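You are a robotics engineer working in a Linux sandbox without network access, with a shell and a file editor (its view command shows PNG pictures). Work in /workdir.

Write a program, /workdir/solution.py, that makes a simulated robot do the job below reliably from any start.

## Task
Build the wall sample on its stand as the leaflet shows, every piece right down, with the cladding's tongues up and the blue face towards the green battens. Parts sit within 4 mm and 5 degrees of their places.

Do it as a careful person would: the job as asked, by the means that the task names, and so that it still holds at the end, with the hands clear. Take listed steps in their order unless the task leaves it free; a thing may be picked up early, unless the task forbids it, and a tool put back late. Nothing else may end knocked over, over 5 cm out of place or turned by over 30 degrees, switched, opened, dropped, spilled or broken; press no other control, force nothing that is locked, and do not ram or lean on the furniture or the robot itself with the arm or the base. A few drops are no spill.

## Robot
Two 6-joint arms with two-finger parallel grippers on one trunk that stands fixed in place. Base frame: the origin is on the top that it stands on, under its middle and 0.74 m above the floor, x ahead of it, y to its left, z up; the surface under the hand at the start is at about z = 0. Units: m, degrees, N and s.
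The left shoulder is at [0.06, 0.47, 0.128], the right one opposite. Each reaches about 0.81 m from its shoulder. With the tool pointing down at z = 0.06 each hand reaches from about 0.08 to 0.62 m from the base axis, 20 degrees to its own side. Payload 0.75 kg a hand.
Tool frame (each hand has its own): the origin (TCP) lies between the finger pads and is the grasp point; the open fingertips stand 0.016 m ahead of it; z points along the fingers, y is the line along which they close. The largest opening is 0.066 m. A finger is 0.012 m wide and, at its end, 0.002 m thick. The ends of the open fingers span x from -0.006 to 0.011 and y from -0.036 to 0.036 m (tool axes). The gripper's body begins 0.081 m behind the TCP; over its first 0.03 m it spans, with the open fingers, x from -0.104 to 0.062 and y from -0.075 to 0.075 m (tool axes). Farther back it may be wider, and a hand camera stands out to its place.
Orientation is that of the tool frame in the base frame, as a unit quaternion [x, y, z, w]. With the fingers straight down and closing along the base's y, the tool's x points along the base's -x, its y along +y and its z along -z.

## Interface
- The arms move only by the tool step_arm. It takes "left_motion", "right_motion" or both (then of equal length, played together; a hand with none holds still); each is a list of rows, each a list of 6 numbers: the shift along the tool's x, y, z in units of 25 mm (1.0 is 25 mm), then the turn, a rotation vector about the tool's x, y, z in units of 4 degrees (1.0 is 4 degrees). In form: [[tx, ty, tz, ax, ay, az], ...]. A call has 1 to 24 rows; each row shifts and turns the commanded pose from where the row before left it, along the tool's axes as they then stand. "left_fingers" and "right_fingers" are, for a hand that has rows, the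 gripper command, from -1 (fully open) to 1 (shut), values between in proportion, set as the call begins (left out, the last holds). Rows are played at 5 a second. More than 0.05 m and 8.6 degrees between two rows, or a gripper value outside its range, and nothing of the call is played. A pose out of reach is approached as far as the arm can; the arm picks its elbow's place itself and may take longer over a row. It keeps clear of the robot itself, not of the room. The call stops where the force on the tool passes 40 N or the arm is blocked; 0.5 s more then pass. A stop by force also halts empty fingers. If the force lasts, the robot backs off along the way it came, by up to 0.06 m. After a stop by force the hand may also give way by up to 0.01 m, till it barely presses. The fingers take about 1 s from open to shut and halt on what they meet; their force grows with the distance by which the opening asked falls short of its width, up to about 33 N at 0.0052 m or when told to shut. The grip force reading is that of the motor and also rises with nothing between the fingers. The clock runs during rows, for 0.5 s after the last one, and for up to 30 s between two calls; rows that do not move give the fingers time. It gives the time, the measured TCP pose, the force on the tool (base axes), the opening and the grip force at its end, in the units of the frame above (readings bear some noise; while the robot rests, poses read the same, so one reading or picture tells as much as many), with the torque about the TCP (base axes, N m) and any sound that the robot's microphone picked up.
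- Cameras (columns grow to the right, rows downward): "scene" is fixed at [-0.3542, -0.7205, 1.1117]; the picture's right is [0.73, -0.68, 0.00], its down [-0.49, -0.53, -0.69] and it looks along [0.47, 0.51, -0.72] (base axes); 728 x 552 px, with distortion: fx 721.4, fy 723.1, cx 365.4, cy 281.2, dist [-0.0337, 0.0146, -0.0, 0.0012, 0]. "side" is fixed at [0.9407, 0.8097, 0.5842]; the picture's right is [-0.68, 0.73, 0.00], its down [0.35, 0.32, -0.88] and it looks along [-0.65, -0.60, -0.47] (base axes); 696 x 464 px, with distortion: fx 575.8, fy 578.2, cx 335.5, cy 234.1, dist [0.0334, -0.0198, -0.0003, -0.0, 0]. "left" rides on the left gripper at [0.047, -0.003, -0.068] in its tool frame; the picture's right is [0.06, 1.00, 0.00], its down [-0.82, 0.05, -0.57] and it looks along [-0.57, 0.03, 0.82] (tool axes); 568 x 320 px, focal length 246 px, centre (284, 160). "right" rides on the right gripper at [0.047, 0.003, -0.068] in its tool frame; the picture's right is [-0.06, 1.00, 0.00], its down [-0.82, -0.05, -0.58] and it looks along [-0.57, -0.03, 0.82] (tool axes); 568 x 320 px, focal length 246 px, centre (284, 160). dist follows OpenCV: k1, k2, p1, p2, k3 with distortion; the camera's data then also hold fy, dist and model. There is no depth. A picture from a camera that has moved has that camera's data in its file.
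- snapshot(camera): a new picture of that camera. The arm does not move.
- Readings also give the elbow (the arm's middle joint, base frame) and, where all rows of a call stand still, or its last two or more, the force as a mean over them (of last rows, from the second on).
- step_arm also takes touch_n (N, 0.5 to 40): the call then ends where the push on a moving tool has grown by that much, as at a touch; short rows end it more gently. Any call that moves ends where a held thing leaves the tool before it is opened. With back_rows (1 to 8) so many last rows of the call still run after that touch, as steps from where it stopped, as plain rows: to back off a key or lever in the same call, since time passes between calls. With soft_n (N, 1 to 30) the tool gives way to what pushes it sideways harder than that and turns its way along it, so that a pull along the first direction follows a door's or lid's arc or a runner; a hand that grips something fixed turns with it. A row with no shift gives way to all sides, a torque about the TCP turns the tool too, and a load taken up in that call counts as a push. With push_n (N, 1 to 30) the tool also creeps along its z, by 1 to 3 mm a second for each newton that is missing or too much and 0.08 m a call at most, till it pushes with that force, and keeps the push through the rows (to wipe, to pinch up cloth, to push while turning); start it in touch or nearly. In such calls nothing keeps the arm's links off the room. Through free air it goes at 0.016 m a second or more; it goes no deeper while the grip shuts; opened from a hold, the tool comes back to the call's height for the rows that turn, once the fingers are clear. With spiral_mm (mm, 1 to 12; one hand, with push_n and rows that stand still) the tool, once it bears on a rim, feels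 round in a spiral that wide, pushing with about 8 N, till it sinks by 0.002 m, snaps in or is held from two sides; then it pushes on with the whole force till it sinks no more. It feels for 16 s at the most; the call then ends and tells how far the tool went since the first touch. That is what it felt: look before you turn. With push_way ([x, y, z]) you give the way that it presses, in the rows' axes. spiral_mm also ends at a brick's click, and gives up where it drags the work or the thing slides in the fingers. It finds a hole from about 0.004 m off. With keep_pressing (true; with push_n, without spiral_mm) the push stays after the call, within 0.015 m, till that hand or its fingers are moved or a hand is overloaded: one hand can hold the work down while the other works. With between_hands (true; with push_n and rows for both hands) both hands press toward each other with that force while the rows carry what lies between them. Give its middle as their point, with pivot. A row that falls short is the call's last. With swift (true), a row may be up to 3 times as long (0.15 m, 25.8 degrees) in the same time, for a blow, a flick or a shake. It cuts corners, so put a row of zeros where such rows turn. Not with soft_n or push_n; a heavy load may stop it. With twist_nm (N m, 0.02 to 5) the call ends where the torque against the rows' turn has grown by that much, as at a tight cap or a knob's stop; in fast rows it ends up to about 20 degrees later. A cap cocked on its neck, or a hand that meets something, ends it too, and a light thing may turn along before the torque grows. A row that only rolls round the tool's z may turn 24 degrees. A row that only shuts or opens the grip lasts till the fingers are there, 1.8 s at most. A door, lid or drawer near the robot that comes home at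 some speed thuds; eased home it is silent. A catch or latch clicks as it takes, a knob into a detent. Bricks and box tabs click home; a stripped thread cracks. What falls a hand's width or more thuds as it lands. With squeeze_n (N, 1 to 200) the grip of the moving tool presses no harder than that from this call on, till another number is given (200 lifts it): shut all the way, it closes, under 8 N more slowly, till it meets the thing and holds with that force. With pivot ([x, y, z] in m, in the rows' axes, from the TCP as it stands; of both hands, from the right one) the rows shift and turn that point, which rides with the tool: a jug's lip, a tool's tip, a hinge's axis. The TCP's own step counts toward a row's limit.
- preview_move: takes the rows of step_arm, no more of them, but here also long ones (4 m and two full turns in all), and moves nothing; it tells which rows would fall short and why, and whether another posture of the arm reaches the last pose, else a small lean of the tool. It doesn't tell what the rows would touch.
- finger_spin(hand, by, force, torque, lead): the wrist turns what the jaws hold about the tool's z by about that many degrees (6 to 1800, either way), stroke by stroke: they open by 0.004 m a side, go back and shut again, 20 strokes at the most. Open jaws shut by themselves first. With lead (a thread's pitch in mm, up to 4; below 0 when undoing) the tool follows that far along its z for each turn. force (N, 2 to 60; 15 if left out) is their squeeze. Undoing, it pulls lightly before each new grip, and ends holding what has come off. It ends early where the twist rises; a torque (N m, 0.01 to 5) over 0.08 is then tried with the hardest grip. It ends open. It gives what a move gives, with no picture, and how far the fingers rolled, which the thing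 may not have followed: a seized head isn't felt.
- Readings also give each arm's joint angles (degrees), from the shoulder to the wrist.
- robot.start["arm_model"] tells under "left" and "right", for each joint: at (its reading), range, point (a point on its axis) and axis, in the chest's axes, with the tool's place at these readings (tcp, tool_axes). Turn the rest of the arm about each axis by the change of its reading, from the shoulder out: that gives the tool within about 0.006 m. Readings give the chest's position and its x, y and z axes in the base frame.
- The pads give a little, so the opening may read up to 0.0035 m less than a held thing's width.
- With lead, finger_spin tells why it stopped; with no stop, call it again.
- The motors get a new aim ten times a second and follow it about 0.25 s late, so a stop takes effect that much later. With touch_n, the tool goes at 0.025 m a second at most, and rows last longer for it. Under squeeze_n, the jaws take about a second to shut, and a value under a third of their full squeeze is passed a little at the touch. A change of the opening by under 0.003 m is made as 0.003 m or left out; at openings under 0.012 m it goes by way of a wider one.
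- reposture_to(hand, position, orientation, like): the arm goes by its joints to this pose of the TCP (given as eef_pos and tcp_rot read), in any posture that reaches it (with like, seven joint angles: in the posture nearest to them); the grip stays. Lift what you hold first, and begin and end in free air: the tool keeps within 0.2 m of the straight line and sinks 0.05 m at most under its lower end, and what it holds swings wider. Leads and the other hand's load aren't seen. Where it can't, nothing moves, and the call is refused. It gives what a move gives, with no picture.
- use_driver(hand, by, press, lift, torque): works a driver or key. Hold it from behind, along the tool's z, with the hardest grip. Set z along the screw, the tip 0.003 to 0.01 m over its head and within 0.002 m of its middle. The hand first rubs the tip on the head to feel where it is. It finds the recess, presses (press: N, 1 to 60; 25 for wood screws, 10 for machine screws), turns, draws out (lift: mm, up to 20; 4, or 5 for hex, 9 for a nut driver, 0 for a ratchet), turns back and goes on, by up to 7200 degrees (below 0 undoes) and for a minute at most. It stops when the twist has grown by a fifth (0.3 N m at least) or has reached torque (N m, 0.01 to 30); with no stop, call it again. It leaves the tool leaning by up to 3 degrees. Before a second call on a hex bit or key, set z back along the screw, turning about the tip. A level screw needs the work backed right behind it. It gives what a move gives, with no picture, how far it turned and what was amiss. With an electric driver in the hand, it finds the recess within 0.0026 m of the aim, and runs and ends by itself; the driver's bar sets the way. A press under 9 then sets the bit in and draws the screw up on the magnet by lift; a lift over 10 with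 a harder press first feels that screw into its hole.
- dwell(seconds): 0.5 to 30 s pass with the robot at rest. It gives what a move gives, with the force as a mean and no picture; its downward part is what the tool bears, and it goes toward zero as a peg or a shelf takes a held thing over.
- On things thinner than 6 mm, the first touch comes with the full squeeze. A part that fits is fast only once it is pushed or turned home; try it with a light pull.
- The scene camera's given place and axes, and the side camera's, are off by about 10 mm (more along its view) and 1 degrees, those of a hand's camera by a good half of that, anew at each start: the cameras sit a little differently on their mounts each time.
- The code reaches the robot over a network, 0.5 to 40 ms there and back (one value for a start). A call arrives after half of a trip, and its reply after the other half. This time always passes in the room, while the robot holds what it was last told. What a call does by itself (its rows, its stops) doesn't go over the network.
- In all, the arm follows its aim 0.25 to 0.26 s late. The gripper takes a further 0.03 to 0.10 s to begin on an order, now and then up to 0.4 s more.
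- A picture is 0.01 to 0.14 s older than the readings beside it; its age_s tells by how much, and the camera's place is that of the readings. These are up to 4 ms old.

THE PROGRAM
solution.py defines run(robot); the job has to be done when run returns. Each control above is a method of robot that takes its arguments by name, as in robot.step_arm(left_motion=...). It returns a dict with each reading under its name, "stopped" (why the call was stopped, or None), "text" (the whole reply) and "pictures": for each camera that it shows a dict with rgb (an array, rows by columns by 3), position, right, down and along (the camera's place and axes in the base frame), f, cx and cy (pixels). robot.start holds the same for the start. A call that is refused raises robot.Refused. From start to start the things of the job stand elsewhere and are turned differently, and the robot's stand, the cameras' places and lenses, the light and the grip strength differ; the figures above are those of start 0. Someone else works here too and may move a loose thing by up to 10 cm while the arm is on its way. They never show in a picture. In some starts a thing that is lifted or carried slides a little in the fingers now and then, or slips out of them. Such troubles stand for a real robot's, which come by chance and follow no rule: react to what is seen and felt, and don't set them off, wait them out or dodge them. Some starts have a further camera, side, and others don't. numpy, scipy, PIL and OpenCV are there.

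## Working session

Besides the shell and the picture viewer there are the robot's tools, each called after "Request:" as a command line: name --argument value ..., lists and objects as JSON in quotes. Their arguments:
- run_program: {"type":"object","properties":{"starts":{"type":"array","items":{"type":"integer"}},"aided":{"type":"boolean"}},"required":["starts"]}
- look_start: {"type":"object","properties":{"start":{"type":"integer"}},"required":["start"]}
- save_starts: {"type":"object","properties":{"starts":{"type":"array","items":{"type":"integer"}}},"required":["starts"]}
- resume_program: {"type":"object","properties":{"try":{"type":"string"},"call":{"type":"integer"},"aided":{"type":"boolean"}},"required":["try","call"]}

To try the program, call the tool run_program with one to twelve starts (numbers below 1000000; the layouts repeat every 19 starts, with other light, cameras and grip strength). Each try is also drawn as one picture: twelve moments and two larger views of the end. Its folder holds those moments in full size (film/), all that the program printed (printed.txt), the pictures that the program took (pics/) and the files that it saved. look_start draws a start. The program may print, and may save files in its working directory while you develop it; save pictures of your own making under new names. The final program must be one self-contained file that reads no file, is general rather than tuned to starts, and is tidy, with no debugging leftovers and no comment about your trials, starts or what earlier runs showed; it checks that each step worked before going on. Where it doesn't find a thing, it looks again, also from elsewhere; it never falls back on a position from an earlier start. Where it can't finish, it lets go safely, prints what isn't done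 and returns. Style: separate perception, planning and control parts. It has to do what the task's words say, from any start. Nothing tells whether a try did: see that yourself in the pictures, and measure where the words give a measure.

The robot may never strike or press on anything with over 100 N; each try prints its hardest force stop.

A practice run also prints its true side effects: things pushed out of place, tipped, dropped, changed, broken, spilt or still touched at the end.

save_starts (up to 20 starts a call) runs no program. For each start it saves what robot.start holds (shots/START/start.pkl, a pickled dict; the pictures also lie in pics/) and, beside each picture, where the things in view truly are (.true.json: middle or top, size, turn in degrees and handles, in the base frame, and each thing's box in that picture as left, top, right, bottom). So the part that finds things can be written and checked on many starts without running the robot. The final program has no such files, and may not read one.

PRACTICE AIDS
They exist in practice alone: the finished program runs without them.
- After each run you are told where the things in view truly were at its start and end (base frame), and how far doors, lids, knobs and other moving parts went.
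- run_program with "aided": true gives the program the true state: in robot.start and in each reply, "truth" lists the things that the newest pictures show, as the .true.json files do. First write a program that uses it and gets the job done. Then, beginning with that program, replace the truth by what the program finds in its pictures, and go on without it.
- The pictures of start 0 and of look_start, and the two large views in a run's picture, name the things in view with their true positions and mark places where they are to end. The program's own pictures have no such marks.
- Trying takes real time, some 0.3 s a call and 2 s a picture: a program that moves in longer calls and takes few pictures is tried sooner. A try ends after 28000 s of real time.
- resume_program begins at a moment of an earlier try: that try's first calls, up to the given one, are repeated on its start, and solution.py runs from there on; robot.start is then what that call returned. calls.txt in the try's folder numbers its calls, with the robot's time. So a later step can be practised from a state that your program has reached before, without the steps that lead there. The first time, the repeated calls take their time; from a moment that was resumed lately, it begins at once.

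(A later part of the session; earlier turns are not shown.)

```bash
cd /workdir && sed -n 700,1130p solution.py
```

```text
    clearest = np.arange(len(grid))[:, None], np.argsort(-clarity, 1)[:, :3 + radius // 4]
    return (steps[1:-1] + fraction)[clearest].astype(np.float32), clarity[clearest]


def nearest_peaks(offsets, clarity, expected, width):
    """The peak that best fits each expected offset (..., n), and how well it does."""
    merit = np.log(clarity + 1e-9) - np.square(offsets - expected[..., None].astype(np.float32)) / (2 * width ** 2)
    best = merit.argmax(-1)
    return offsets[np.arange(len(offsets)), best], np.exp(np.take_along_axis(merit, best[..., None], -1)[..., 0])


def best_motion(slope, offsets, clarity, weight, rng):
    """The motion that lays most samples on edges, in units of the prior's spread."""
    radius = int(np.abs(offsets).max()) + 6
    reach = np.linalg.svd(slope, compute_uv=False) / np.sqrt(len(slope))
    tries = rng.normal(size=(int(min(40 * np.prod(np.maximum(reach / 1.2, 1)), 12000)), 6))
    tries[0] = 0
    if len(tries) > 40:
        some = np.arange(0, len(slope), 1 + len(slope) // 250)
        field = nearest_peaks(offsets[some], clarity[some], np.arange(-radius, radius + 1)[:, None], 2.2)[1]
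        cells = np.clip(np.rint(tries @ slope[some].T).astype(int) + radius, 0, 2 * radius)
        tries = tries[np.argsort(0.5 * (tries ** 2).sum(1) - field[cells, np.arange(len(some))].sum(1))[:40]]
    motions = tries[:40 if reach[0] > 1.2 else 6]
    for width in (2.5, 1.8, 1.3, 1.0, 1.0):
        found, merit = nearest_peaks(offsets, clarity, motions @ slope.T, width)
        pull = (merit * weight / width ** 2)[..., None] * slope
        motions = np.linalg.solve(slope.T @ pull + np.eye(6), (found[:, None] @ pull).swapaxes(1, 2))[..., 0]
    return motions[np.argmax(merit.sum(1) - (motions ** 2).sum(1))]


@dataclass
class Fit:
    """A pose that lays a thing's edges on those of pictures."""
    pose: np.ndarray
    count: int = 0                  # edge samples in sight
    quality: float = 0.0            # how well they lie on edges, from 0 to 1
    information: np.ndarray = None  # normal equations for a motion in the thing's own axes
    gradient: np.ndarray = None


def fit_pose(views, kind, expected, cov, occluders, rng):
    """Searches around the expected pose, as far as its covariance (in its own axes) allows."""
    values, axes = np.linalg.eigh(cov)
    root = axes * np.sqrt(np.maximum(values, 1e-12))
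    pose = expected
    for scale in (1.0, 0.2, 0.0):
        sampled = [(view, edge_samples(view, kind, pose, occluders)) for view in views]
        sampled = [(view, samples) for view, samples in sampled if len(samples.weight)]
        if sum(len(samples.weight) for _, samples in sampled) < 8:
            return Fit(expected)
        slope = np.concatenate([samples.slope for _, samples in sampled])
        weight = np.concatenate([samples.weight for _, samples in sampled])
        radius = int(min(4 + 2.5 * scale * np.percentile(norm(slope @ root), 90), 44))
        offsets, clarity = map(np.concatenate, zip(*[edge_peaks(view.image, samples, radius) for view, samples in sampled]))
        if scale == 1:
            pose = pose @ pose_of(root @ best_motion(slope @ root, offsets, clarity, weight, rng))
        elif scale:
            prior, motion = np.linalg.solve(root, vector_of(inverse(pose) @ expected)), np.zeros(6)
            for width in (2.0, 1.4, 1.0, 1.0):
                found, merit = nearest_peaks(offsets, clarity, slope @ root @ motion, width)
                pull = (merit * weight)[:, None] * slope @ root
                motion = np.linalg.solve(pull.T @ slope @ root + np.eye(6), pull.T @ found + prior)
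            pose = pose @ pose_of(root @ motion)
    found, merit = nearest_peaks(offsets, clarity, np.zeros(len(weight)), 1.0)
    pull = (merit * weight)[:, None] * slope
    return Fit(pose, len(merit), merit.mean(), pull.T @ slope, pull.T @ found)


def relative_jacobian(view, body):
    """The body's motion against the camera, in the body's axes, for a change of each uncertain number."""
    return adjoint(inverse(body.pose())) @ (body.jacobian() - view.jacobian())


def absorb(belief, view, body, fit):
    """Iterated Kalman update with the pose that the fit gives the body relative to the camera."""
    seen, prior = inverse(view.camera) @ fit.pose, belief.mean.copy()
    for _ in range(3):
        slope = relative_jacobian(view, body)
        camera = view.arm.pose(view.q) @ view.arm.camera_mount()
        miss = vector_of(inverse(camera @ seen) @ body.pose()) + slope @ (prior - belief.mean)
        gain = belief.cov @ slope.T @ np.linalg.inv(np.eye(6) + fit.information @ slope @ belief.cov @ slope.T)
        belief.mean = prior + gain @ (fit.gradient - fit.information @ miss)
    belief.cov -= gain @ fit.information @ slope @ belief.cov
    belief.cov = (belief.cov + belief.cov.T) / 2
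    view.refresh()


# ---- Colours and the search for things -----------------------------------------------

# Warmth, greenness and brightness of each colour against the table's (logarithms): means, then spreads.
PALETTE = np.array([[0.00, 0.000, -0.05, 0.06, 0.03, 0.35], [0.08, -0.01, -0.80, 0.12, 0.04, 0.45],
                    [0.25, 0.005, -0.05, 0.11, 0.04, 0.90], [0.48, 0.020, -0.10, 0.20, 0.05, 0.90],
                    [0.80, 0.000, -0.50, 0.24, 0.05, 0.90], [0.66, 0.135, -0.25, 0.18, 0.05, 0.90],
                    [0.54, 0.145, -0.50, 0.22, 0.07, 0.90], [0.80, 0.060, -0.70, 0.18, 0.05, 1.00],
                    [-0.84, -0.01, -0.65, 0.40, 0.10, 1.00]], np.float32)
CORNER, CELL, GRID = np.array([-0.1, -0.74]), 0.004, (215, 370)
LAYERS = np.array([6, 16, 28, 42, 60, 85, 108, 132, 150, 168, 195, 235]) * MM


def shades(rgb):
    red, green, blue = np.moveaxis(np.log(rgb + 0.02), -1, 0)
    return np.stack([red - blue, green - (red + blue) / 2, (red + green + blue) / 3], -1)


def table_shade(views):
    """The commonest shade in the places where these views should show the table."""
    points = np.mgrid[0:0.5:0.02, -0.6:0.6:0.02, 0:1].reshape(3, -1).T
    samples = np.concatenate([view.shades_at(points, MAST)[0] for view in views])
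    centre = np.median(samples[samples[:, 0] < np.median(samples[:, 0])], 0)
    for _ in range(5):
        centre = np.median(samples[(np.abs(samples - centre) < [0.08, 0.04, 0.5]).all(1)], 0)
    return centre


def likeness(shade, colour):
    """From 0 to 1: how much shades, taken against the table's, look like a colour."""
    return np.exp(-0.5 * sum(np.square((shade[..., i] - PALETTE[colour, i]) / PALETTE[colour, 3 + i]) for i in range(3)))


def colour_match(views, kind, pose, occluders):
    """Of the thing's faces in sight: the number of points, their likeness to it, and the share of bare table."""
    points, colours = transform(pose, kind.skin), kind.skin_colours
    solid = Boxes.join([occluders, kind.boxes.at(pose)])
    sampled = [view.shades_at(points, solid) for view in views]
    shade = np.concatenate([shade - view.arm.table_shade for view, (shade, _) in zip(views, sampled)])
    colours = np.concatenate([colours[seen] for _, seen in sampled])
    alike, count = likeness(shade, colours), max(len(shade), 1)
    return len(shade), alike.sum() / count, np.maximum(likeness(shade, TABLE) - alike, 0).sum() / count


class Volume:
    """For cells in layers over the table: how the pixels that they fall on look, as a mean over views."""

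    def __init__(self, views):
        total = np.zeros((len(LAYERS), *GRID, len(PALETTE) + 1), np.float32)
        rows, columns = np.ogrid[:GRID[0], :GRID[1]]
        for view in views:
            shade = shades(cv2.blur(view.image, (2, 2))) - view.arm.table_shade
            sheet = np.dstack([likeness(shade, colour) for colour in range(len(PALETTE))] + [np.ones(shade.shape[:2], np.float32)])
            sheet[~view.clear_of_robot()] = 0
            for layer, height in enumerate(LAYERS):
                plane = inverse(view.camera)[:3] @ [[0, CELL, CORNER[0]], [CELL, 0, CORNER[1]], [0, 0, height], [0, 0, 1]]
                warped = cv2.warpPerspective(sheet, view.lens @ plane, GRID[::-1], flags=cv2.INTER_NEAREST | cv2.WARP_INVERSE_MAP)
                warped[plane[2, 0] * columns + plane[2, 1] * rows + plane[2, 2] < 0.03] = 0
                total[layer] += warped
        mean = np.moveaxis(total[..., :-1] / (total[..., -1:] + 0.5), -1, 0)
        self.empty = np.minimum(mean[TABLE] / 0.6, 1)
        self.solid = np.ascontiguousarray(mean - 2 * mean[TABLE])

    def table_top(self):
        """The outline of the cells that show bare table."""
        bare = cv2.erode((self.empty[0] > 0.9).astype(np.uint8), np.ones((5, 5), np.uint8))
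        count, labels, sizes, _ = cv2.connectedComponentsWithStats(bare)
        cells = np.argwhere(bare & (sizes[labels, cv2.CC_STAT_AREA] > 300))
        return cv2.convexHull((CORNER + cells * CELL).astype(np.float32))

    def take(self, boxes):
        """Marks the cells inside these boxes as explained."""
        corners = (boxes.corners().reshape(-1, 3)[:, :2] - CORNER) / CELL
        low, high = np.clip([corners.min(0), corners.max(0) + 1], 0, GRID).astype(int)
        layers, rows, columns = np.mgrid[:len(LAYERS), low[0]:high[0], low[1]:high[1]].reshape(3, -1)
        inside = boxes.distance(np.c_[CORNER + np.c_[rows, columns] * CELL, LAYERS[layers]]) < 0
        self.solid[:, layers[inside], rows[inside], columns[inside]] = -0.5

    def candidates(self, kind, rest, area, rng):
        """Peaks (score, pose) within an outline for a thing lying this way: its colours inside, table around it."""
        boxes = kind.solid.at(rest)
        reach = int(norm(boxes.corners()[..., :2]).max() / CELL) + 6
        layers, count = (len(LAYERS), 80) if kind.grips else (3, 160)  # large things show best near the table
        cells = np.mgrid[:layers, -reach:reach + 1, -reach:reach + 1].reshape(3, -1)
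        points = np.c_[cells[1] * CELL, cells[2] * CELL, LAYERS[cells[0]]]
        distances = np.array([boxes[[i]].distance(points) for i in range(len(boxes.halves))])
        colours, distance = kind.colours.take(distances.argmin(0), mode="clip"), distances.min(0)
        inside = rng.permutation(np.flatnonzero(distance < -0.001))[:count]
        around = rng.permutation(np.flatnonzero((distance > 0.004) & (distance < 0.016)))[:count]
        pad = ((0, 0), (reach, reach), (reach, reach))
        solid, empty = {c: np.pad(self.solid[c], pad) for c in kind.colours}, np.pad(self.empty, pad)
        terms = ([(solid[colours[i]][cells[0, i]], 1 / len(inside)) for i in inside]
                 + [(empty[cells[0, i]], 0.6 / len(around)) for i in around])

        yaws = np.arange(0, np.pi if kind.same(HALF_TURN @ rest, rest) else 2 * np.pi, 7.5 * DEG)
        scores = np.zeros((len(yaws), *GRID), np.float32)
        for score, yaw in zip(scores, yaws):
            offsets = np.rint(transform(turn(Z, yaw), points[np.r_[inside, around]])[:, :2] / CELL).astype(int) + reach
            for (layer, weight), (row, column) in zip(terms, np.clip(offsets, 0, 2 * reach)):
                cv2.scaleAdd(layer[row:row + GRID[0], column:column + GRID[1]], weight, score, score)

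        allowed = np.zeros(GRID, np.uint8)
        cv2.fillConvexPoly(allowed, ((area[:, 0] - CORNER) / CELL)[:, ::-1].astype(np.int32), 1)
        best = scores.max(0)
        spots = np.argwhere((best == maximum_filter(best, 13)) & (best * allowed > 0.2))
        found = []
        for spot in spots[np.argsort(-best[tuple(spots.T)])[:4]]:
            low = np.maximum(spot - 6, 0)
            near = scores[:, low[0]:spot[0] + 7, low[1]:spot[1] + 7]
            by_yaw = near.max((1, 2))
            while by_yaw.max() > best[tuple(spot)] - 0.12:
                yaw = by_yaw.argmax()
                cell = low + np.unravel_index(near[yaw].argmax(), near.shape[1:])
                found.append((by_yaw[yaw], shift([*CORNER + cell * CELL, 0]) @ turn(Z, yaws[yaw]) @ rest))
                by_yaw[np.arange(yaw - 2, yaw + 3) % len(yaws)] = -1
        return found


# ---- The scene -----------------------------------------------------------------------

LOOSE_PARTS = [INSULATION, PLATE] + [STUD] * 2 + [BATTEN] * 2 + [CLADDING] * 3
FLAT, LEANING, ASKEW = spread([4, 4, 0.3], [0.15, 0.15, 4]), spread([4, 4, 0.8], [2, 2, 4]), spread(4, 4)
NUDGE, CREEP = spread([7, 7, 1], [1, 1, 5]), spread([0.4, 0.4, 0], [0, 0, 0.15])
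GRIPPED, SLIP, WOBBLE = spread([2, 0.7, 2], [0.7, 2, 0.7]), spread([6, 0.5, 6], [0.5, 7, 0.5]), spread([0.4, 0.2, 0.4], [0.15, 0.4, 0.15])
POOR_FIT, GOOD_FIT, SURE_FIT = 0.3, 0.4, 0.58


class Scene:
    """What is known of the arms and the things, kept up to date from the hand cameras."""

    def __init__(self, start):
        self.belief, self.rng = Belief(), np.random.default_rng(0)
        self.arms = {hand: ArmModel(start, hand, self.belief) for hand in HANDS}
        self.bodies, self.lost = [], []
        self.missing = [STAND, LEAFLET, RACK, *SHEETS, *LOOSE_PARTS]
        self.table = None

    def other(self, arm):
        return self.arms["left" if arm.hand == "right" else "right"]

    def all_of(self, kind):
        return [body for body in self.bodies if body.kind is kind]

    def on(self, carrier):
        return [body for body in self.bodies if body.carrier is carrier]

    def on_stand(self, body):
        """The body's pose in the stand's axes."""
        return inverse(self.all_of(STAND)[0].pose()) @ body.pose()

    def things(self, *left_out):
        return Boxes.join([MAST] + [body.boxes() for body in self.bodies if body not in left_out and body.carrier not in self.lost])

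    def obstacles(self, arm):
        other = self.other(arm)
        return Boxes.join([self.things(*self.on(arm)), other.boxes(), other.foot()])

    def carried(self, arm):
        """The hand and what it holds, in the tool's axes."""
        return Boxes.join([hand_boxes(arm.opening)] + [body.kind.boxes.at(body.on_carrier()) for body in self.on(arm)])

    def lose(self, body):
        body.put(body.pose(), FLAT)
        self.bodies.remove(body)
        self.lost.append(body)
        self.missing.append(body.kind)

    # Tracking

    def track(self, view, body, extra=None):
        """Fits a body in one view, within what is known of it and an extra spread."""
        slope = relative_jacobian(view, body)
        cov = slope @ self.belief.cov @ slope.T
        if extra is not None:
            axes = adjoint(inverse(body.rest))
            cov = cov + axes * extra ** 2 @ axes.T
        return fit_pose([view], body.kind, body.pose(), cov, self.things(body), self.rng)

    def observe(self, view, bodies, may_move=False):
        """Refines the poses of these bodies; gives the fit for each one that should be in sight."""
        view.arm.moved_to(view.q)
        view.refresh()
        fits = {}
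        for body in bodies:
            fit = self.track(view, body)
            if fit.count < 15:
                continue
            if may_move:
                doubt = SLIP if isinstance(body.carrier, ArmModel) else NUDGE
                moved = self.track(view, body, doubt)
                if moved.quality > GOOD_FIT and moved.quality > fit.quality + 0.04 + 3 / fit.count:
                    body.loosen(2 * doubt)
                    fit = moved
            if fit.quality > GOOD_FIT:
                absorb(self.belief, view, body, fit)
            fits[body] = fit
        return fits

    def check(self, view, bodies, least=POOR_FIT):
        """Follows these bodies; those count as missing that fit worse than least or have left the table bare."""
        for body, fit in self.observe(view, bodies, may_move=True).items():
            count, _, bare = colour_match([view], body.kind, body.pose(), self.things(body))
            if fit.quality < least and fit.count >= 40 or fit.quality < GOOD_FIT and count >= 10 and bare > 0.4:
                self.lose(body)

    def check_table(self, view):
        self.check(view, self.on(None), 0)

    def likeliest(self, views, kind, pose, margin, *left_out):
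        """This pose, or a lookalike of it that fits better by the margin."""
        merit = self.fit(views, kind, pose, spread(1, 1), *left_out)[0]
        for _ in range(3):
            others = kind.leanings(pose) if kind in SHEETS else kind.lookalikes(pose)
            rival = max((self.fit(views, kind, other, spread(5, 4), *left_out) for other in others), key=lambda fit: fit[0])
            if rival[0] < merit + margin:
                break
            merit, pose = rival
        return pose

    def reconsider(self, view, body):
        """Tells from close by whether a loose body lies as was thought, and corrects it if not."""
        pose = self.likeliest([view], body.kind, body.pose(), 0.1, body)
        if not np.allclose(pose, body.pose()):
            body.put(pose, LEANING)

    def find_held(self, views, body):
        """Allows for a held body having slid down or swung in the fingers by more than tracking can follow."""
        tool, things = body.carrier.pose(), self.things(body)

        def fit(holder):
            return self.fit(views, body.kind, holder @ body.on_carrier(), SLIP + WOBBLE, body, pivot=tool, enough=35)

        merit, _ = fit(tool)
        if merit > SURE_FIT:
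            return
        room, rivals = min(body.boxes().gap(things), 0) - 0.004, []
        for slid in backed_off(tool, [0, -0.014, -0.028]):
            for swing in np.array([0, -13, 13, -26, 26]) * DEG:
                rival, pose = fit(slid @ turn(Y, swing))
                if body.kind.boxes.at(pose).gap(things) > room:
                    rivals.append((rival - 0.1 * abs(swing), pose))
        rival, pose = max(rivals, key=lambda fit: fit[0], default=(0, None))
        if rival > max(merit + 0.07, 0.28):
            body.put(pose, GRIPPED, body.carrier, tool)

    def find_released(self, views, body, pose):
        """Finds a body that was let go at this pose or somewhere above it; gives the merit of the fit."""
        for view in views:
            self.observe(view, [body.carrier], may_move=True)
        heights = np.arange(0, max(body.pose()[2, 3] - pose[2, 3], 0) + 0.004, 0.008)
        fits = [self.fit(views, body.kind, raised(height) @ pose, spread([1, 1.5, 3], 1.2), body) for height in heights]
        merit, found = max([*fits, self.fit(views, body.kind, body.pose(), spread([1, 3, 3], 3), body)], key=lambda fit: fit[0])
        body.put(found, spread(1, 0.7), body.carrier)
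        for view in views:
            self.observe(view, [body])
        return merit

    # Finding

    def calibrate(self, views):
        """Finds the stand while the arms are still uncalibrated, and calibrates them on it."""
        for arm in self.arms.values():
            arm.table_shade = table_shade([view for view in views if view.arm is arm])
        volume = Volume(views)
        trials = []
        for _, pose in sorted(volume.candidates(STAND, UPRIGHT, volume.table_top(), self.rng), key=lambda c: -c[0])[:8]:
            stand = Body(STAND, self.belief, pose, FLAT * [3, 3, 1, 1, 1, 1.5])
            known = self.belief.mean.copy(), self.belief.cov.copy()
            order = sorted(views, key=lambda view: -view.share_seen(STAND, pose, MAST))
            quality = sum(fit.quality for view in order[:4] for fit in self.observe(view, [stand]).values() if fit.quality > GOOD_FIT)
            trials.append((quality, stand.pose()))
            self.belief.mean, self.belief.cov = known
            self.belief.drop(stand.slot)
        quality, pose = max(trials, key=lambda trial: trial[0], default=(0, None))
        if quality > 3 * GOOD_FIT:
            stand = self.add(STAND, pose, FLAT)
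            for view in sorted(views, key=lambda view: -view.share_seen(STAND, pose, MAST)):
                self.observe(view, [stand])

    def search(self, views):
        """Looks for the missing things in these views, the large ones first, and refines those found."""
        for view in views:
            view.refresh()
        volume, before = Volume(views), list(self.bodies)
        if self.table is None:
            self.table = volume.table_top()
        for group in ([STAND, LEAFLET, RACK], SHEETS, LOOSE_PARTS):
            for thorough in (False, True):
                for body in self.bodies:
                    if body.carrier not in self.lost:
                        volume.take(body.boxes())
                found = [(*self.fit(self.best_views(views, kind, pose), kind, pose, sigma), handicap, kind)
                         for kind in dict.fromkeys(group) if kind in self.missing
                         for pose, sigma, handicap in self.proposals(kind, volume, thorough)]
                for merit, pose, _, kind in sorted(found, key=lambda match: match[2] - match[0]):
                    needed = 0.15 if not kind.grips else 0.3 if thorough else 0.42
                    clear = kind.boxes.at(pose).gap(self.things(*self.all_of(RACK))) > -0.006
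                    if kind in self.missing and merit > needed and clear:
                        self.add(kind, *self.settled(kind, pose, views))
        for view in views:
            self.observe(view, [body for body in self.bodies if body not in before])

    def proposals(self, kind, volume, thorough):
        """(pose, spread, handicap) for the likely places of a thing; a thorough search has it propped up as well."""
        peaks = [peak for rest in kind.rests for peak in volume.candidates(kind, rest, self.table, self.rng)]
        if kind is LEAFLET:
            peaks = [(score, pose) for score, pose in peaks if pose[:2, 1] @ pose[:2, 3] > 0]
        peaks.sort(key=lambda peak: -peak[0])
        yaw = np.clip(0.6 / norm(kind.boxes.halves[0]), 2.5, 9)
        for score, pose in peaks[:12 * self.missing.count(kind)]:
            handicap = 0 if kind.grips else peaks[0][0] - score
            if score > peaks[0][0] - 0.35:
                yield pose, spread([5, 5, 2], [2, 2, yaw]) if kind.grips else spread([7, 7, 1], [0.3, 0.3, yaw]), handicap
                if thorough and kind.grips:
                    yield from ((propped, spread(7, [5, 5, 8]), 0.02) for propped in kind.propped(pose))
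        stances = (UPRIGHT, HALF_TURN, turn(Y, RACK_LEAN), turn(Y, -RACK_LEAN))
        places = [slot @ stance for slot in RACK_SLOTS for stance in stances] if kind in SHEETS else RACK_POCKETS if kind is BATTEN else []
        for rack in self.all_of(RACK):
            yield from ((rack.pose() @ place, spread([2, 2, 0.5], 1), 0) for place in places)

    def best_views(self, views, kind, pose):
        things = self.things()
        return sorted(views, key=lambda view: -view.share_seen(kind, pose, things))[:6]

    def fit(self, views, kind, pose, sigma, *left_out, pivot=None, enough=60):
        """The pose near this one that fits the edges best, with its merit by colours and by enough edge samples."""
        axes, things = adjoint(inverse(pose) @ (kind.footing(pose) if pivot is None else pivot)), self.things(*left_out)
        fit = fit_pose(views, kind, pose, axes * sigma ** 2 @ axes.T, things, self.rng)
        _, alike, bare = colour_match(views, kind, fit.pose, things)
        return fit.quality * np.sqrt(alike) * min(1.2 - 2.5 * bare, 1) * min(fit.count / enough, 1), fit.pose

    def settled(self, kind, pose, views):
        """The pose and its spread: flat on the table, unless the views show it leaning or lying on something."""
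        views, things = self.best_views(views, kind, pose), self.things()
        if kind in LOOSE_PARTS:
            pose = self.likeliest(views, kind, pose, 0.02)
        merit, flat = self.fit(views, kind, kind.levelled(pose)[0], FLAT)
        choices = [(merit + 0.04 * (kind.boxes.at(flat).gap(things) > -0.004), kind.levelled(flat)[0], FLAT)]
        if kind.grips:
            bottom = kind.boxes.at(pose).bottom()
            for ground, sigma in ((0, LEANING), (RACK_FLOOR, LEANING), (max(bottom, RACK_FLOOR), ASKEW)):
                merit, found = self.fit(views, kind, raised(ground - bottom) @ pose, sigma)
                if kind.boxes.at(found).bottom() > -0.004:
                    choices.append((merit - 0.03 * (sigma is ASKEW), found, sigma))
        return max(choices, key=lambda choice: choice[0])[1:]
```

```bash
cd /workdir && sed -n 1130,1560p solution.py
```

```text
        return max(choices, key=lambda choice: choice[0])[1:]

    def add(self, kind, pose, sigma):
        body = next((body for body in self.lost if body.kind is kind), None) or Body(kind, self.belief, pose, sigma)
        body.put(pose, sigma)
        self.lost = [other for other in self.lost if other is not body]
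        self.missing.remove(kind)
        self.bodies.append(body)
        return body


# ======================================================================================
# Planning
# ======================================================================================

@dataclass
class Way:
    """Poses in the stand's axes: a part is lined up at each stop, led through the entry, then lowered to the end."""
    stops: np.ndarray
    entry: np.ndarray
    end: np.ndarray

    def poses(self):
        return np.r_[self.stops, self.entry, [self.end]]


@dataclass
class Place:
    """Where a part goes, and the stops on its way there, in the stand's axes and in millimetres.

    The last stop but one is 5 mm over the part's slot or tenon; a part that has neither is let go there.
    """
    kind: Kind
    stops: list
    tipped: bool = False  # a long board goes in with one corner first

    def pose(self):
        return shift(np.multiply(self.stops[-1], MM))

    def error(self, pose):
        """How far the part's middle is shifted and turned from this place."""
        middle = shift(self.kind.middle)
        return vector_of(inverse(self.pose() @ middle) @ pose @ middle)

    def free_drop(self):
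        """The height over its place from which on the stand holds the part, so that it can be let go."""
        return (self.stops[-2][Z] - 17 - self.stops[-1][Z]) * MM

    def is_guided(self):
        return bool(self.free_drop() > 0)

    def holds(self, pose):
        offset = (pose - self.pose())[:3, 3]
        return norm(offset[:2]) < 0.004 and offset[Z] < self.free_drop()

    def entries(self):
        """(cost, stops, entry) for each way of getting the part in.

        Tipped, its low corner has room to spare. That corner is then slid to the end of the slot,
        which leaves all the play to the other corner as the part is levelled.
        """
        stops = shift(np.multiply(self.stops[:-1], MM))
        depth, beyond = 13, 2 + 20 * self.kind.height
        yield 4 * self.tipped, stops, raised([-depth * MM] * self.is_guided()) @ stops[-1]
        for side in (-1, 1) if self.tipped else ():
            corner = shift([0, side * self.kind.boxes.halves[0, Y], 0])
            poses = np.array([stops[-1] @ shift([0, side * out * MM, -down * MM]) @ corner @ turn(X, -side * roll * DEG) @ inverse(corner)
                              for out, down, roll in ((-3.5, 1, 5), (-3.5, depth, 5), (beyond, depth, 5), (beyond, depth, 0))])
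            yield 0, np.r_[stops[:-1], poses[:1]], poses[1:]

    def releases(self):
        """(cost, pose) for letting go in the place itself, or above it where the hand has no room lower."""
        heights = np.arange(0.01, self.free_drop() + MM / 2, 0.012)
        return [(0, self.pose()), *zip(8 + heights / 0.008, raised(heights) @ self.pose())]


# In the order of the leaflet's steps.
WALL = [Place(PLASTER, [(-82.4, 0, 62), (-82.4, 0, 39), (-82.4, 0, 12)], tipped=True),
        Place(STRAND, [(-38, 0, 100), (-64, 0, 72), (-64.5, 0, 39), (-64.5, 0, 12)], tipped=True),
        *[Place(CLADDING, [(74.2, 0, 182), (74.2, 0, 163), (74.2, 0, z)], tipped=True) for z in (34, 74, 114)],
        *[Place(BATTEN, [(26, y, 84), (47.5, y, 39), (47.5, y, 12)]) for y in (-44.7, 44.7)],
        Place(FIBRE, [(0, 0, 100), (20, 0, 70), (20, 0, 39), (20, 0, 12)], tipped=True),
        Place(INSULATION, [(-24, 0, 203), (-24, 0, 189), (-24, 0, 66.5), (-24, 0, 64)]),
        *[Place(STUD, [(-24, y * side, z) for y, z in ((60, 203), (60, 189), (60, 92), (53.5, 87), (53.5, 64))]) for side in (-1, 1)],
        Place(PLATE, [(-24, 0, 235), (-24, 0, 217), (-24, 0, 184)])]

TILTS = np.array([0] + [tilt * side for tilt in (7, 14, 21, 30, 45, 60, 75, 90) for side in (-1, 1)]) * DEG
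CLOSING = {X: turn(Z, np.pi / 2) @ UPSIDE_DOWN, Y: UPSIDE_DOWN, Z: turn(X, np.pi / 2)}
SQUARE = np.zeros((1, 2))
SKEWS = np.concatenate([np.array([(15, 0), (27, 0), (38, 0), (0, 8), (0, 13), (0, 21), (0, 30)]) * side for side in (-DEG, DEG)])
APPROACH = np.array([0, 0.015, 0.035, 0.06])
REGRASP_COST = 5.0


@dataclass
class Grasps:
    """Ways to hold a thing: tool poses in its axes, the widths between the pads, and how poor each hold is."""
    tools: np.ndarray
    widths: np.ndarray
    costs: np.ndarray

    def __getitem__(self, which):
        return Grasps(self.tools[which], self.widths[which], self.costs[which])


@cache
def grasps_of(kind):
    rows = []
    for order, (axis, width, points) in enumerate(kind.grips):
        tilts = np.arange(0, 360, 15) * DEG if axis == Z else TILTS
        for rank, point in enumerate(points):
            tools = (shift(np.multiply(point, MM)) @ CLOSING[axis] @ turn(Y, tilts)[:, None] @ [UPRIGHT, HALF_TURN]).reshape(-1, 4, 4)
            free = hand_boxes((width + 4) * MM).at(tools).gap(kind.boxes) > 0.0015
            rows += [(tool, width * MM, 0.3 * order + 0.8 * rank / len(points)) for tool in tools[free]]
    return Grasps(*map(np.array, zip(*rows)))


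def pick_opening(width, skew=SQUARE[0]):
    return np.minimum(width + 0.016 + 0.027 * norm(skew), FULL_OPENING)


def release_opening(width):
    return min(width + 0.007, FULL_OPENING)


def skewed(tools, skew):
    """Tool poses swivelled and rolled out of square with the thing, which the shutting pads then turn."""
    level = shift(tools[..., :3, 3] - [0, 0, 0.008]) @ turn(Z, np.arctan2(tools[..., 1, 1], tools[..., 0, 1]))
    return level @ turn(Z, skew[0]) @ turn(Y, skew[1]) @ inverse(level) @ tools


def posture_costs(arm, ways, spare=DEG):
    """How awkward each way (..., steps, 4, 4) of the tool is for the arm; infinite where it is out of reach or failed twice."""
    q = arm.solve(ways)
    slack = arm.slack(q).min(-1)
    lean = np.arccos(np.clip(-ways[..., 0, 2, 2], -1, 1))
    cost = 2 * np.exp(-np.maximum(slack, 0) / (5 * DEG)) + (lean / (45 * DEG)) ** 2
    troubles = sum(np.exp(-np.square(norm((q - trouble)[..., :5]).min(-1) / (18 * DEG))) for trouble in arm.troubles)
    smooth = np.abs(np.diff(q, axis=-2)).max((-1, -2)) < 35 * DEG
    feasible = (slack > spare) & smooth & (np.abs(ways[..., 0, 2, 1]) < 0.55) & (lean < 100 * DEG) & (troubles < 1.5)
    return np.where(feasible, cost + 4 * troubles, np.inf)


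def way_costs(arm, ways, openings, obstacles, least=0.001, spare=DEG):
    """posture_costs for ways (n, steps, 4, 4), raised for tight spots and infinite where the hand would touch."""
    costs = posture_costs(arm, ways, spare)
    for opening in np.unique(openings[np.isfinite(costs)]):
        which = np.isfinite(costs) & (openings == opening)
        gaps = clearance(arm, arm.solve(ways[which]).reshape(-1, 6), hand_boxes(opening), obstacles)
        gaps = gaps.reshape(which.sum(), -1).min(1)
        costs[which] += np.where(gaps > least, 6 / (1 + np.exp(gaps / 0.002)) + 2 * np.exp(-gaps / 0.008), np.inf)
    return costs


def hold_costs(kind, poses, grasps):
    """Rises with the torque that the thing's weight has about the closing axis."""
    tools = poses @ grasps.tools
    lever = np.cross(kind.centre(poses) - tools[..., :3, 3], tools[..., :3, 1])[..., 2]
    return (lever * kind.volume / 7e-6) ** 2


@dataclass
class Move:
    """One hand's part of a transfer: how it takes the body and, unless that goes to the wall, where it sets it down."""
    cost: float
    arm: ArmModel
    body: Body
    twin: np.ndarray
    grasp: np.ndarray
    width: float
    skew: np.ndarray
    spot: np.ndarray = None

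    def tool(self):
        return skewed(self.body.pose() @ self.twin @ self.grasp, self.skew)

    def opening(self):
        return pick_opening(self.width, self.skew)


class Planner:
    """Finds which hand takes a part and how, by way of the table where one hold cannot do both ends."""

    def __init__(self, scene):
        self.scene = scene

    def next_move(self, place, bodies):
        """The first move of the best plan that brings one of these bodies to the place, or None."""
        grasps = grasps_of(place.kind)
        ends = self.ends(place, bodies)
        for skews, least in ((SQUARE, 0.001), (SQUARE, -0.005), (SKEWS, 0.001)):
            picks = [pick for body in bodies for arm in ends for pick in self.picks(arm, body, grasps, skews, least)]
            moves = [replace(pick, cost=pick.cost + ends[pick.arm][index]) for pick, index in picks]
            best = min(moves, key=lambda move: move.cost, default=None)
            if picks and best.cost > 2 * REGRASP_COST:
                moves += [move for body in bodies for move in self.regrasps([p for p, _ in picks if p.body is body], ends)]
                best = min(moves, key=lambda move: move.cost)
            if picks and np.isfinite(best.cost):
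                return best
        return None

    def way_in(self, move, place):
        """The best way to the place for the body as the hand really holds it, or None."""
        held = Grasps(inverse(move.body.on_carrier())[None], np.array([move.width]), 0)
        entries, releases = self.insertions(move.arm, place, held, [move.body], -0.001, -0.5 * DEG)
        if np.isfinite(entries.min() + releases.min()):
            return Way(*list(place.entries())[entries.argmin()][1:], place.releases()[releases.argmin()][1])
        return None

    def spot_for(self, move, place):
        """Where to set down the body as the hand really holds it, or None."""
        held = replace(move, cost=0, grasp=inverse(move.body.on_carrier()))
        if move.spot is not None:
            way = backed_off(move.spot @ held.grasp, APPROACH)[None]
            free = move.body.kind.boxes.at(move.spot).gap(self.scene.things(move.body)) > 0.01
            if free and np.isfinite(posture_costs(move.arm, way, -0.5 * DEG)):
                return move.spot
        return next((regrasp.spot for regrasp in self.regrasps([held], self.ends(place, [move.body]))), None)

    def push(self, body, pose):
        """The arm and the tool pose with which shut fingers best press the body down to this pose, or None."""
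        high_end = np.sign(body.pose()[2, Y]) * (abs(body.pose()[2, Y]) > DEG) * 0.4 * body.kind.boxes.halves[-1, Y]
        yaw, lean, roll = np.mgrid[0:360:30, 0:31:10, 0:360:30].reshape(3, -1) * DEG
        tools = pose @ shift([0, high_end, body.kind.height]) @ turn(Z, yaw) @ turn(Y, lean) @ turn(Z, roll) @ UPSIDE_DOWN @ raised(-0.016)
        ways = raised(np.linspace(0, body.pose()[2, 3] - pose[2, 3] + 0.025, 5)) @ tools[:, None]
        options = [(cost, arm, tool) for arm in self.scene.arms.values()
                   for cost, tool in zip(way_costs(arm, ways, np.zeros(len(ways)), self.scene.things(body)), tools)]
        cost, arm, tool = min(options, key=lambda option: option[0])
        return (arm, tool) if np.isfinite(cost) else None

    def ends(self, place, bodies):
        """For each arm, the cost of fitting the part with each grasp."""
        grasps, pose = grasps_of(place.kind), self.scene.all_of(STAND)[0].pose() @ place.pose()
        return {arm: np.maximum(*[costs.min(0) for costs in self.insertions(arm, place, grasps, bodies)])
                + grasps.costs + hold_costs(place.kind, pose, grasps) for arm in self.scene.arms.values()}

    def insertions(self, arm, place, grasps, bodies, least=0.001, spare=DEG):
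        """The costs of the place's entries and of its releases (rows) with each grasp (columns)."""
        stand, obstacles = self.scene.all_of(STAND)[0].pose(), self.scene.things(*bodies)
        openings = np.array([release_opening(width) for width in grasps.widths])

        def costs_along(poses):
            tools = stand @ np.array([pose for a, b in zip(poses, poses[1:]) for pose in steps(a, b, 0.02)]) @ grasps.tools[:, None]
            return way_costs(arm, tools, openings, obstacles, least, spare)

        def costs_above(pose, heights):
            return posture_costs(arm, backed_off(stand @ pose @ grasps.tools, heights), spare)

        entries = [cost + costs_along([stops[0], *stops, *entry]) + np.minimum(costs_above(stops[0], [0, 0.04, 0.08]), 3)
                   for cost, stops, entry in place.entries()]
        mouth = shift(np.multiply(place.stops[-2], MM))
        releases = [cost + costs_along([mouth, mouth, pose]) + np.minimum(costs_above(pose, [0, 0.04]), 3)
                    + np.where(np.isfinite(costs_above(pose, APPROACH[:3])), 0, np.inf) for cost, pose in place.releases()]
        return np.array(entries), np.array(releases)

    def picks(self, arm, body, grasps, skews, least):
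        """(move, index of its grasp) for each way in which the arm can take the body from where it lies."""
        others = self.scene.things(body)
        for twin in body.kind.twins:
            pose = body.pose() @ twin
            for skew in skews:
                ways = backed_off(skewed(pose @ grasps.tools, skew), APPROACH)
                obstacles = Boxes.join([others, body.boxes()]) if skew.any() else others
                costs = way_costs(arm, ways, pick_opening(grasps.widths, skew), obstacles, least)
                costs += hold_costs(body.kind, pose, grasps) + norm(skew) / (12 * DEG)
                for index in np.flatnonzero(np.isfinite(costs)):
                    held = body.kind.boxes.at(ways[index, 0] @ inverse(grasps.tools[index]))
                    if not skew.any() or held.gap(Boxes.join([others, arm.foot()])) > 0.003:
                        yield Move(costs[index], arm, body, twin, grasps.tools[index], grasps.widths[index], skew), index

    def spots(self, body, count):
        """Random poses in which the body could rest in a free part of the table, and how crowded each one is."""
        kind, rng = body.kind, self.scene.rng
        rests = [rest @ twin for rest in kind.rests for twin in kind.twins if kind not in SHEETS or rest is kind.rests[0]]
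        places = np.c_[rng.uniform(0.1, 0.56, count), rng.uniform(-0.55, 0.55, count), np.zeros(count)]
        poses = shift(places) @ turn(Z, rng.uniform(0, 2 * np.pi, count)) @ np.array(rests)[rng.integers(len(rests), size=count)]
        room = kind.boxes.at(poses).gap(Boxes.join([self.scene.things(body), *[a.foot() for a in self.scene.arms.values()]]))
        inland = np.array([cv2.pointPolygonTest(self.scene.table, place[:2], True) for place in places])
        free = (room > 0.018) & (inland > 0.09)
        return poses[free], 4 * np.exp(-room[free] / 0.025)

    def regrasps(self, picks, ends):
        """Moves to the table from where one more move reaches the wall; failing that, ones that stand the body up."""
        if not picks:
            return
        body, obstacles = picks[0].body, self.scene.things(picks[0].body)
        kind, grasps = body.kind, grasps_of(body.kind)
        spots, crowding = self.spots(body, 2500)
        picks = sorted(picks, key=lambda pick: pick.cost)
        picks = picks[:20] + picks[20::1 + len(picks) // 40]
        finals = [(arm, twin, index) for arm, costs in ends.items() for index in np.argsort(costs)[:16]
                  if np.isfinite(costs[index]) for twin in kind.twins]

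        def costs_at(arm, poses, grasp, width, checked):
            ways, opening = backed_off(poses @ grasp, APPROACH if checked else APPROACH[[0, -1]]), pick_opening(width)
            costs = way_costs(arm, ways, np.full(len(ways), opening), obstacles, 0.002) if checked else posture_costs(arm, ways)
            reached = np.flatnonzero(np.isfinite(costs))
            costs[reached[hand_boxes(opening).at(ways[reached, 0]).bottom() < 0.002]] = np.inf
            return costs + hold_costs(kind, poses, Grasps(grasp, width, 0))

        for checked in (False, True):
            down = np.array([pick.cost + costs_at(pick.arm, spots, pick.grasp, pick.width, checked) for pick in picks])
            onward = np.min([ends[arm][i] + costs_at(arm, spots @ twin, grasps.tools[i], grasps.widths[i], checked)
                             for arm, twin, i in finals] + [np.full(len(spots), np.inf)], 0)
            stepping_stone = 40 + 10 * (np.abs(spots[:, 2, 2]) < 0.5) + 40 * norm(spots[:, :2, 3] - [0.35, 0])
            total = down.min(0) + np.minimum(onward, stepping_stone) + crowding + REGRASP_COST * (2 if kind in SHEETS else 1)
            best = np.argsort(total)[:60]
            spots, crowding = spots[best], crowding[best]
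        if len(best) and np.isfinite(total[best[0]]):
            yield replace(picks[down[:, best[0]].argmin()], cost=total[best[0]], spot=spots[0])


# ---- Routes --------------------------------------------------------------------------

HAND_POINTS = np.array([[0, 0, 0.016], [-0.1, 0, -0.1], [0, 0.075, -0.08], [0, -0.075, -0.08]])


def clearance(arm, q, carried, obstacles, enough=0.06):
    """Least distance of the arm in postures q (n, 6), with the boxes that its tool carries, from anything."""
    frames = arm.frames(q)
    placed = carried.at(frames[-1])
    least = np.minimum.reduce([placed.bottom(), placed.gap(Boxes.join([obstacles, arm.foot(), arm.foot()[[-1]].grown(0.012)]), enough),
                               arm.links(q).gap(obstacles, enough)])
    outer = carried[carried.poses[:, 2, 3] > -0.15]
    folded = np.minimum(outer.at(inverse(frames[1]) @ frames[-1]).gap(UPPER_ARM, 0.03) - 0.012,
                        outer.at(inverse(frames[3]) @ frames[-1]).gap(LOWER_ARM, 0.03) - 0.004)
    return np.where(folded < 0, np.minimum(least, folded), least)


def travel(arm, a, b):
    """How far the hand's farthest-moving point goes between postures."""
    return norm(transform(arm.pose(a), HAND_POINTS) - transform(arm.pose(b), HAND_POINTS)).max(-1)


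def rise(arm, tool, carried, obstacles, wanted):
    """How far the tool has to back off for the wanted clearance, or for the most that is within reach."""
    distances = np.arange(0, 0.2, 0.005)
    q = arm.solve(backed_off(tool, distances))
    gaps = np.minimum(clearance(arm, q, carried, obstacles), wanted)
    slack, jump = arm.slack(q), np.abs(np.diff(q, axis=0, prepend=q[:1])).max(1)
    passable = (slack > min(slack[0], DEG) - 0.1 * DEG) & (gaps > min(gaps[0], 0.003) - 0.004) & (jump < 12 * DEG)
    return distances[np.argmax(np.where(np.logical_and.accumulate(passable), gaps + 1e-3 * distances * (gaps < wanted), -1))]


def postures_between(arm, start, goal, rng, count=16):
    """Random postures along the way, most of them raised."""
    vias = start + np.clip(rng.uniform(-0.4, 1.4, (count, 1)), 0, 1) * (goal - start)
    change = rng.normal([0, -18, 0, 0, 0, 0], [9, 16, 14, 8, 6, 8], (count, 6)) * DEG * rng.uniform(0.15, 1.3, (count, 1))
    change[:, 4] -= change[:, 1] + change[:, 2]
    return np.clip(vias + change, *arm.range)


def postures_near(arm, q, rng, count=40):
    """Random postures that lead out of a tight spot, mostly upward and within the plane of the pads."""
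    size = rng.uniform(0.3, 1.5, (count, 1))
    motions = rng.normal(0, spread([90, 15, 20], [10, 18, 6]) * size)
    near = arm.solve(raised(size[:, 0] * rng.uniform(0, 0.14, count)) @ arm.pose(q) @ [pose_of(motion) for motion in motions])
    return near[(arm.slack(near) > 0) & (np.abs(near - q).max(1) < 70 * DEG)][:count // 4]


def route(arm, start, goal, carried, obstacles, rng, floor=0.0):
    """Postures that lead from start to goal in straight joint moves, as high and wide of things as can be.

    The clearance that is asked for tapers to what the two ends themselves have.
    """
    ends = np.array([start, goal])
    end_gap = clearance(arm, ends, carried, obstacles)
    end_height = carried.at(arm.pose(ends)).bottom()
    for margin, height, taper, rounds in ((0.04, 0.2, 0.2, 3), (0.028, 0, 0.1, 10), (0.018, 0, 0.05, 25), (0.01, 0, 0.02, 50)):
        def free(q):
            away = travel(arm, q[:, None], ends)
            high = carried.at(arm.pose(q)).bottom() >= np.minimum(max(height, floor), (end_height + 2 * taper * away).min(1)) - 0.004
            return high & (arm.slack(q) >= min(arm.slack(ends).min(), 0) - DEG) & (clearance(arm, q, carried, obstacles, margin) >= np.minimum(margin, (end_gap + taper * away).min(1)) - 0.002)

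        def is_open(a, b):
            line = np.linspace(a, b, int(sweep(a, b) / margin * 1.5) + 4)
            return free(line[2::5]).all() and free(line).all()

        def targets():
            q = np.concatenate([postures_between(arm, start, goal, rng), *[postures_near(arm, end, rng) for end in ends]])
            return rng.permutation(q[free(q)])[:10]

        if is_open(start, goal):
            return ends[1:]
        path = join_trees(ends, targets, free, is_open, margin, rounds, rng)
        if path is not None:
            for _ in range(4):
                path = shortened(path[::-1], is_open)
            return path[1:]
    return None


def sweep(a, b):
    """A bound on how far the arm or its load moves between postures."""
    return norm((b - a) * [0.6, 0.6, 0.5, 0.35, 0.35, 0.15])


def join_trees(ends, targets, free, is_open, spacing, rounds, rng):
    """Grows a tree of free postures from each end, towards random targets and each other, until they meet."""
    trees = [[[end]] for end in ends]  # each node is kept as the way that leads to it
    for _ in range(rounds):
        aims = targets()
        for tree, other in (trees, trees[::-1]):
            nodes, goals = np.array([way[-1] for way in tree]), np.r_[aims, [way[-1] for way in other[-3:]]]
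            parents = sweep(nodes[:, None], goals).argmin(0)
            reach = np.minimum(1, 10 * spacing / (sweep(nodes[parents], goals) + 1e-9))[:, None]
            lines = nodes[parents] + np.linspace(0.1, 1, 10)[:, None, None] * reach * (goals - nodes[parents])
            steps = np.logical_and.accumulate(free(lines.reshape(-1, 6)).reshape(10, -1)).sum(0)
            tree += [tree[parent] + [lines[count - 1 - (count < 10), i]] for i, (parent, count) in enumerate(zip(parents, steps)) if count > 1]
        apart = sweep(np.array([way[-1] for way in trees[0]])[:, None], np.array([way[-1] for way in trees[1]]))
        for pair in rng.permutation(np.argsort(apart, axis=None)[:40])[:6]:
            out, back = (tree[i] for tree, i in zip(trees, np.unravel_index(pair, apart.shape)))
            if is_open(out[-1], back[-1]):
                return np.array(out + back[::-1])
    return None


def shortened(path, is_open):
    """The path with its corners cut wherever that is free."""
    path = np.concatenate([np.linspace(a, b, int(sweep(a, b) / 0.12) + 2)[:-1] for a, b in zip(path, path[1:])] + [path[-1:]])
    corners = [0]
    while corners[-1] < len(path) - 1:
        here = corners[-1]
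        corners.append(next(i for i in range(len(path) - 1, here, -1) if i == here + 1 or is_open(path[here], path[i])))
    return path[corners]


# ---- Viewpoints ----------------------------------------------------------------------

# Postures of the right arm, mirrored for the left: out of the way, and looking over the table from all sides.
PARKED = np.array([-20, -35, 95, 0, 115, 0]) * DEG
```

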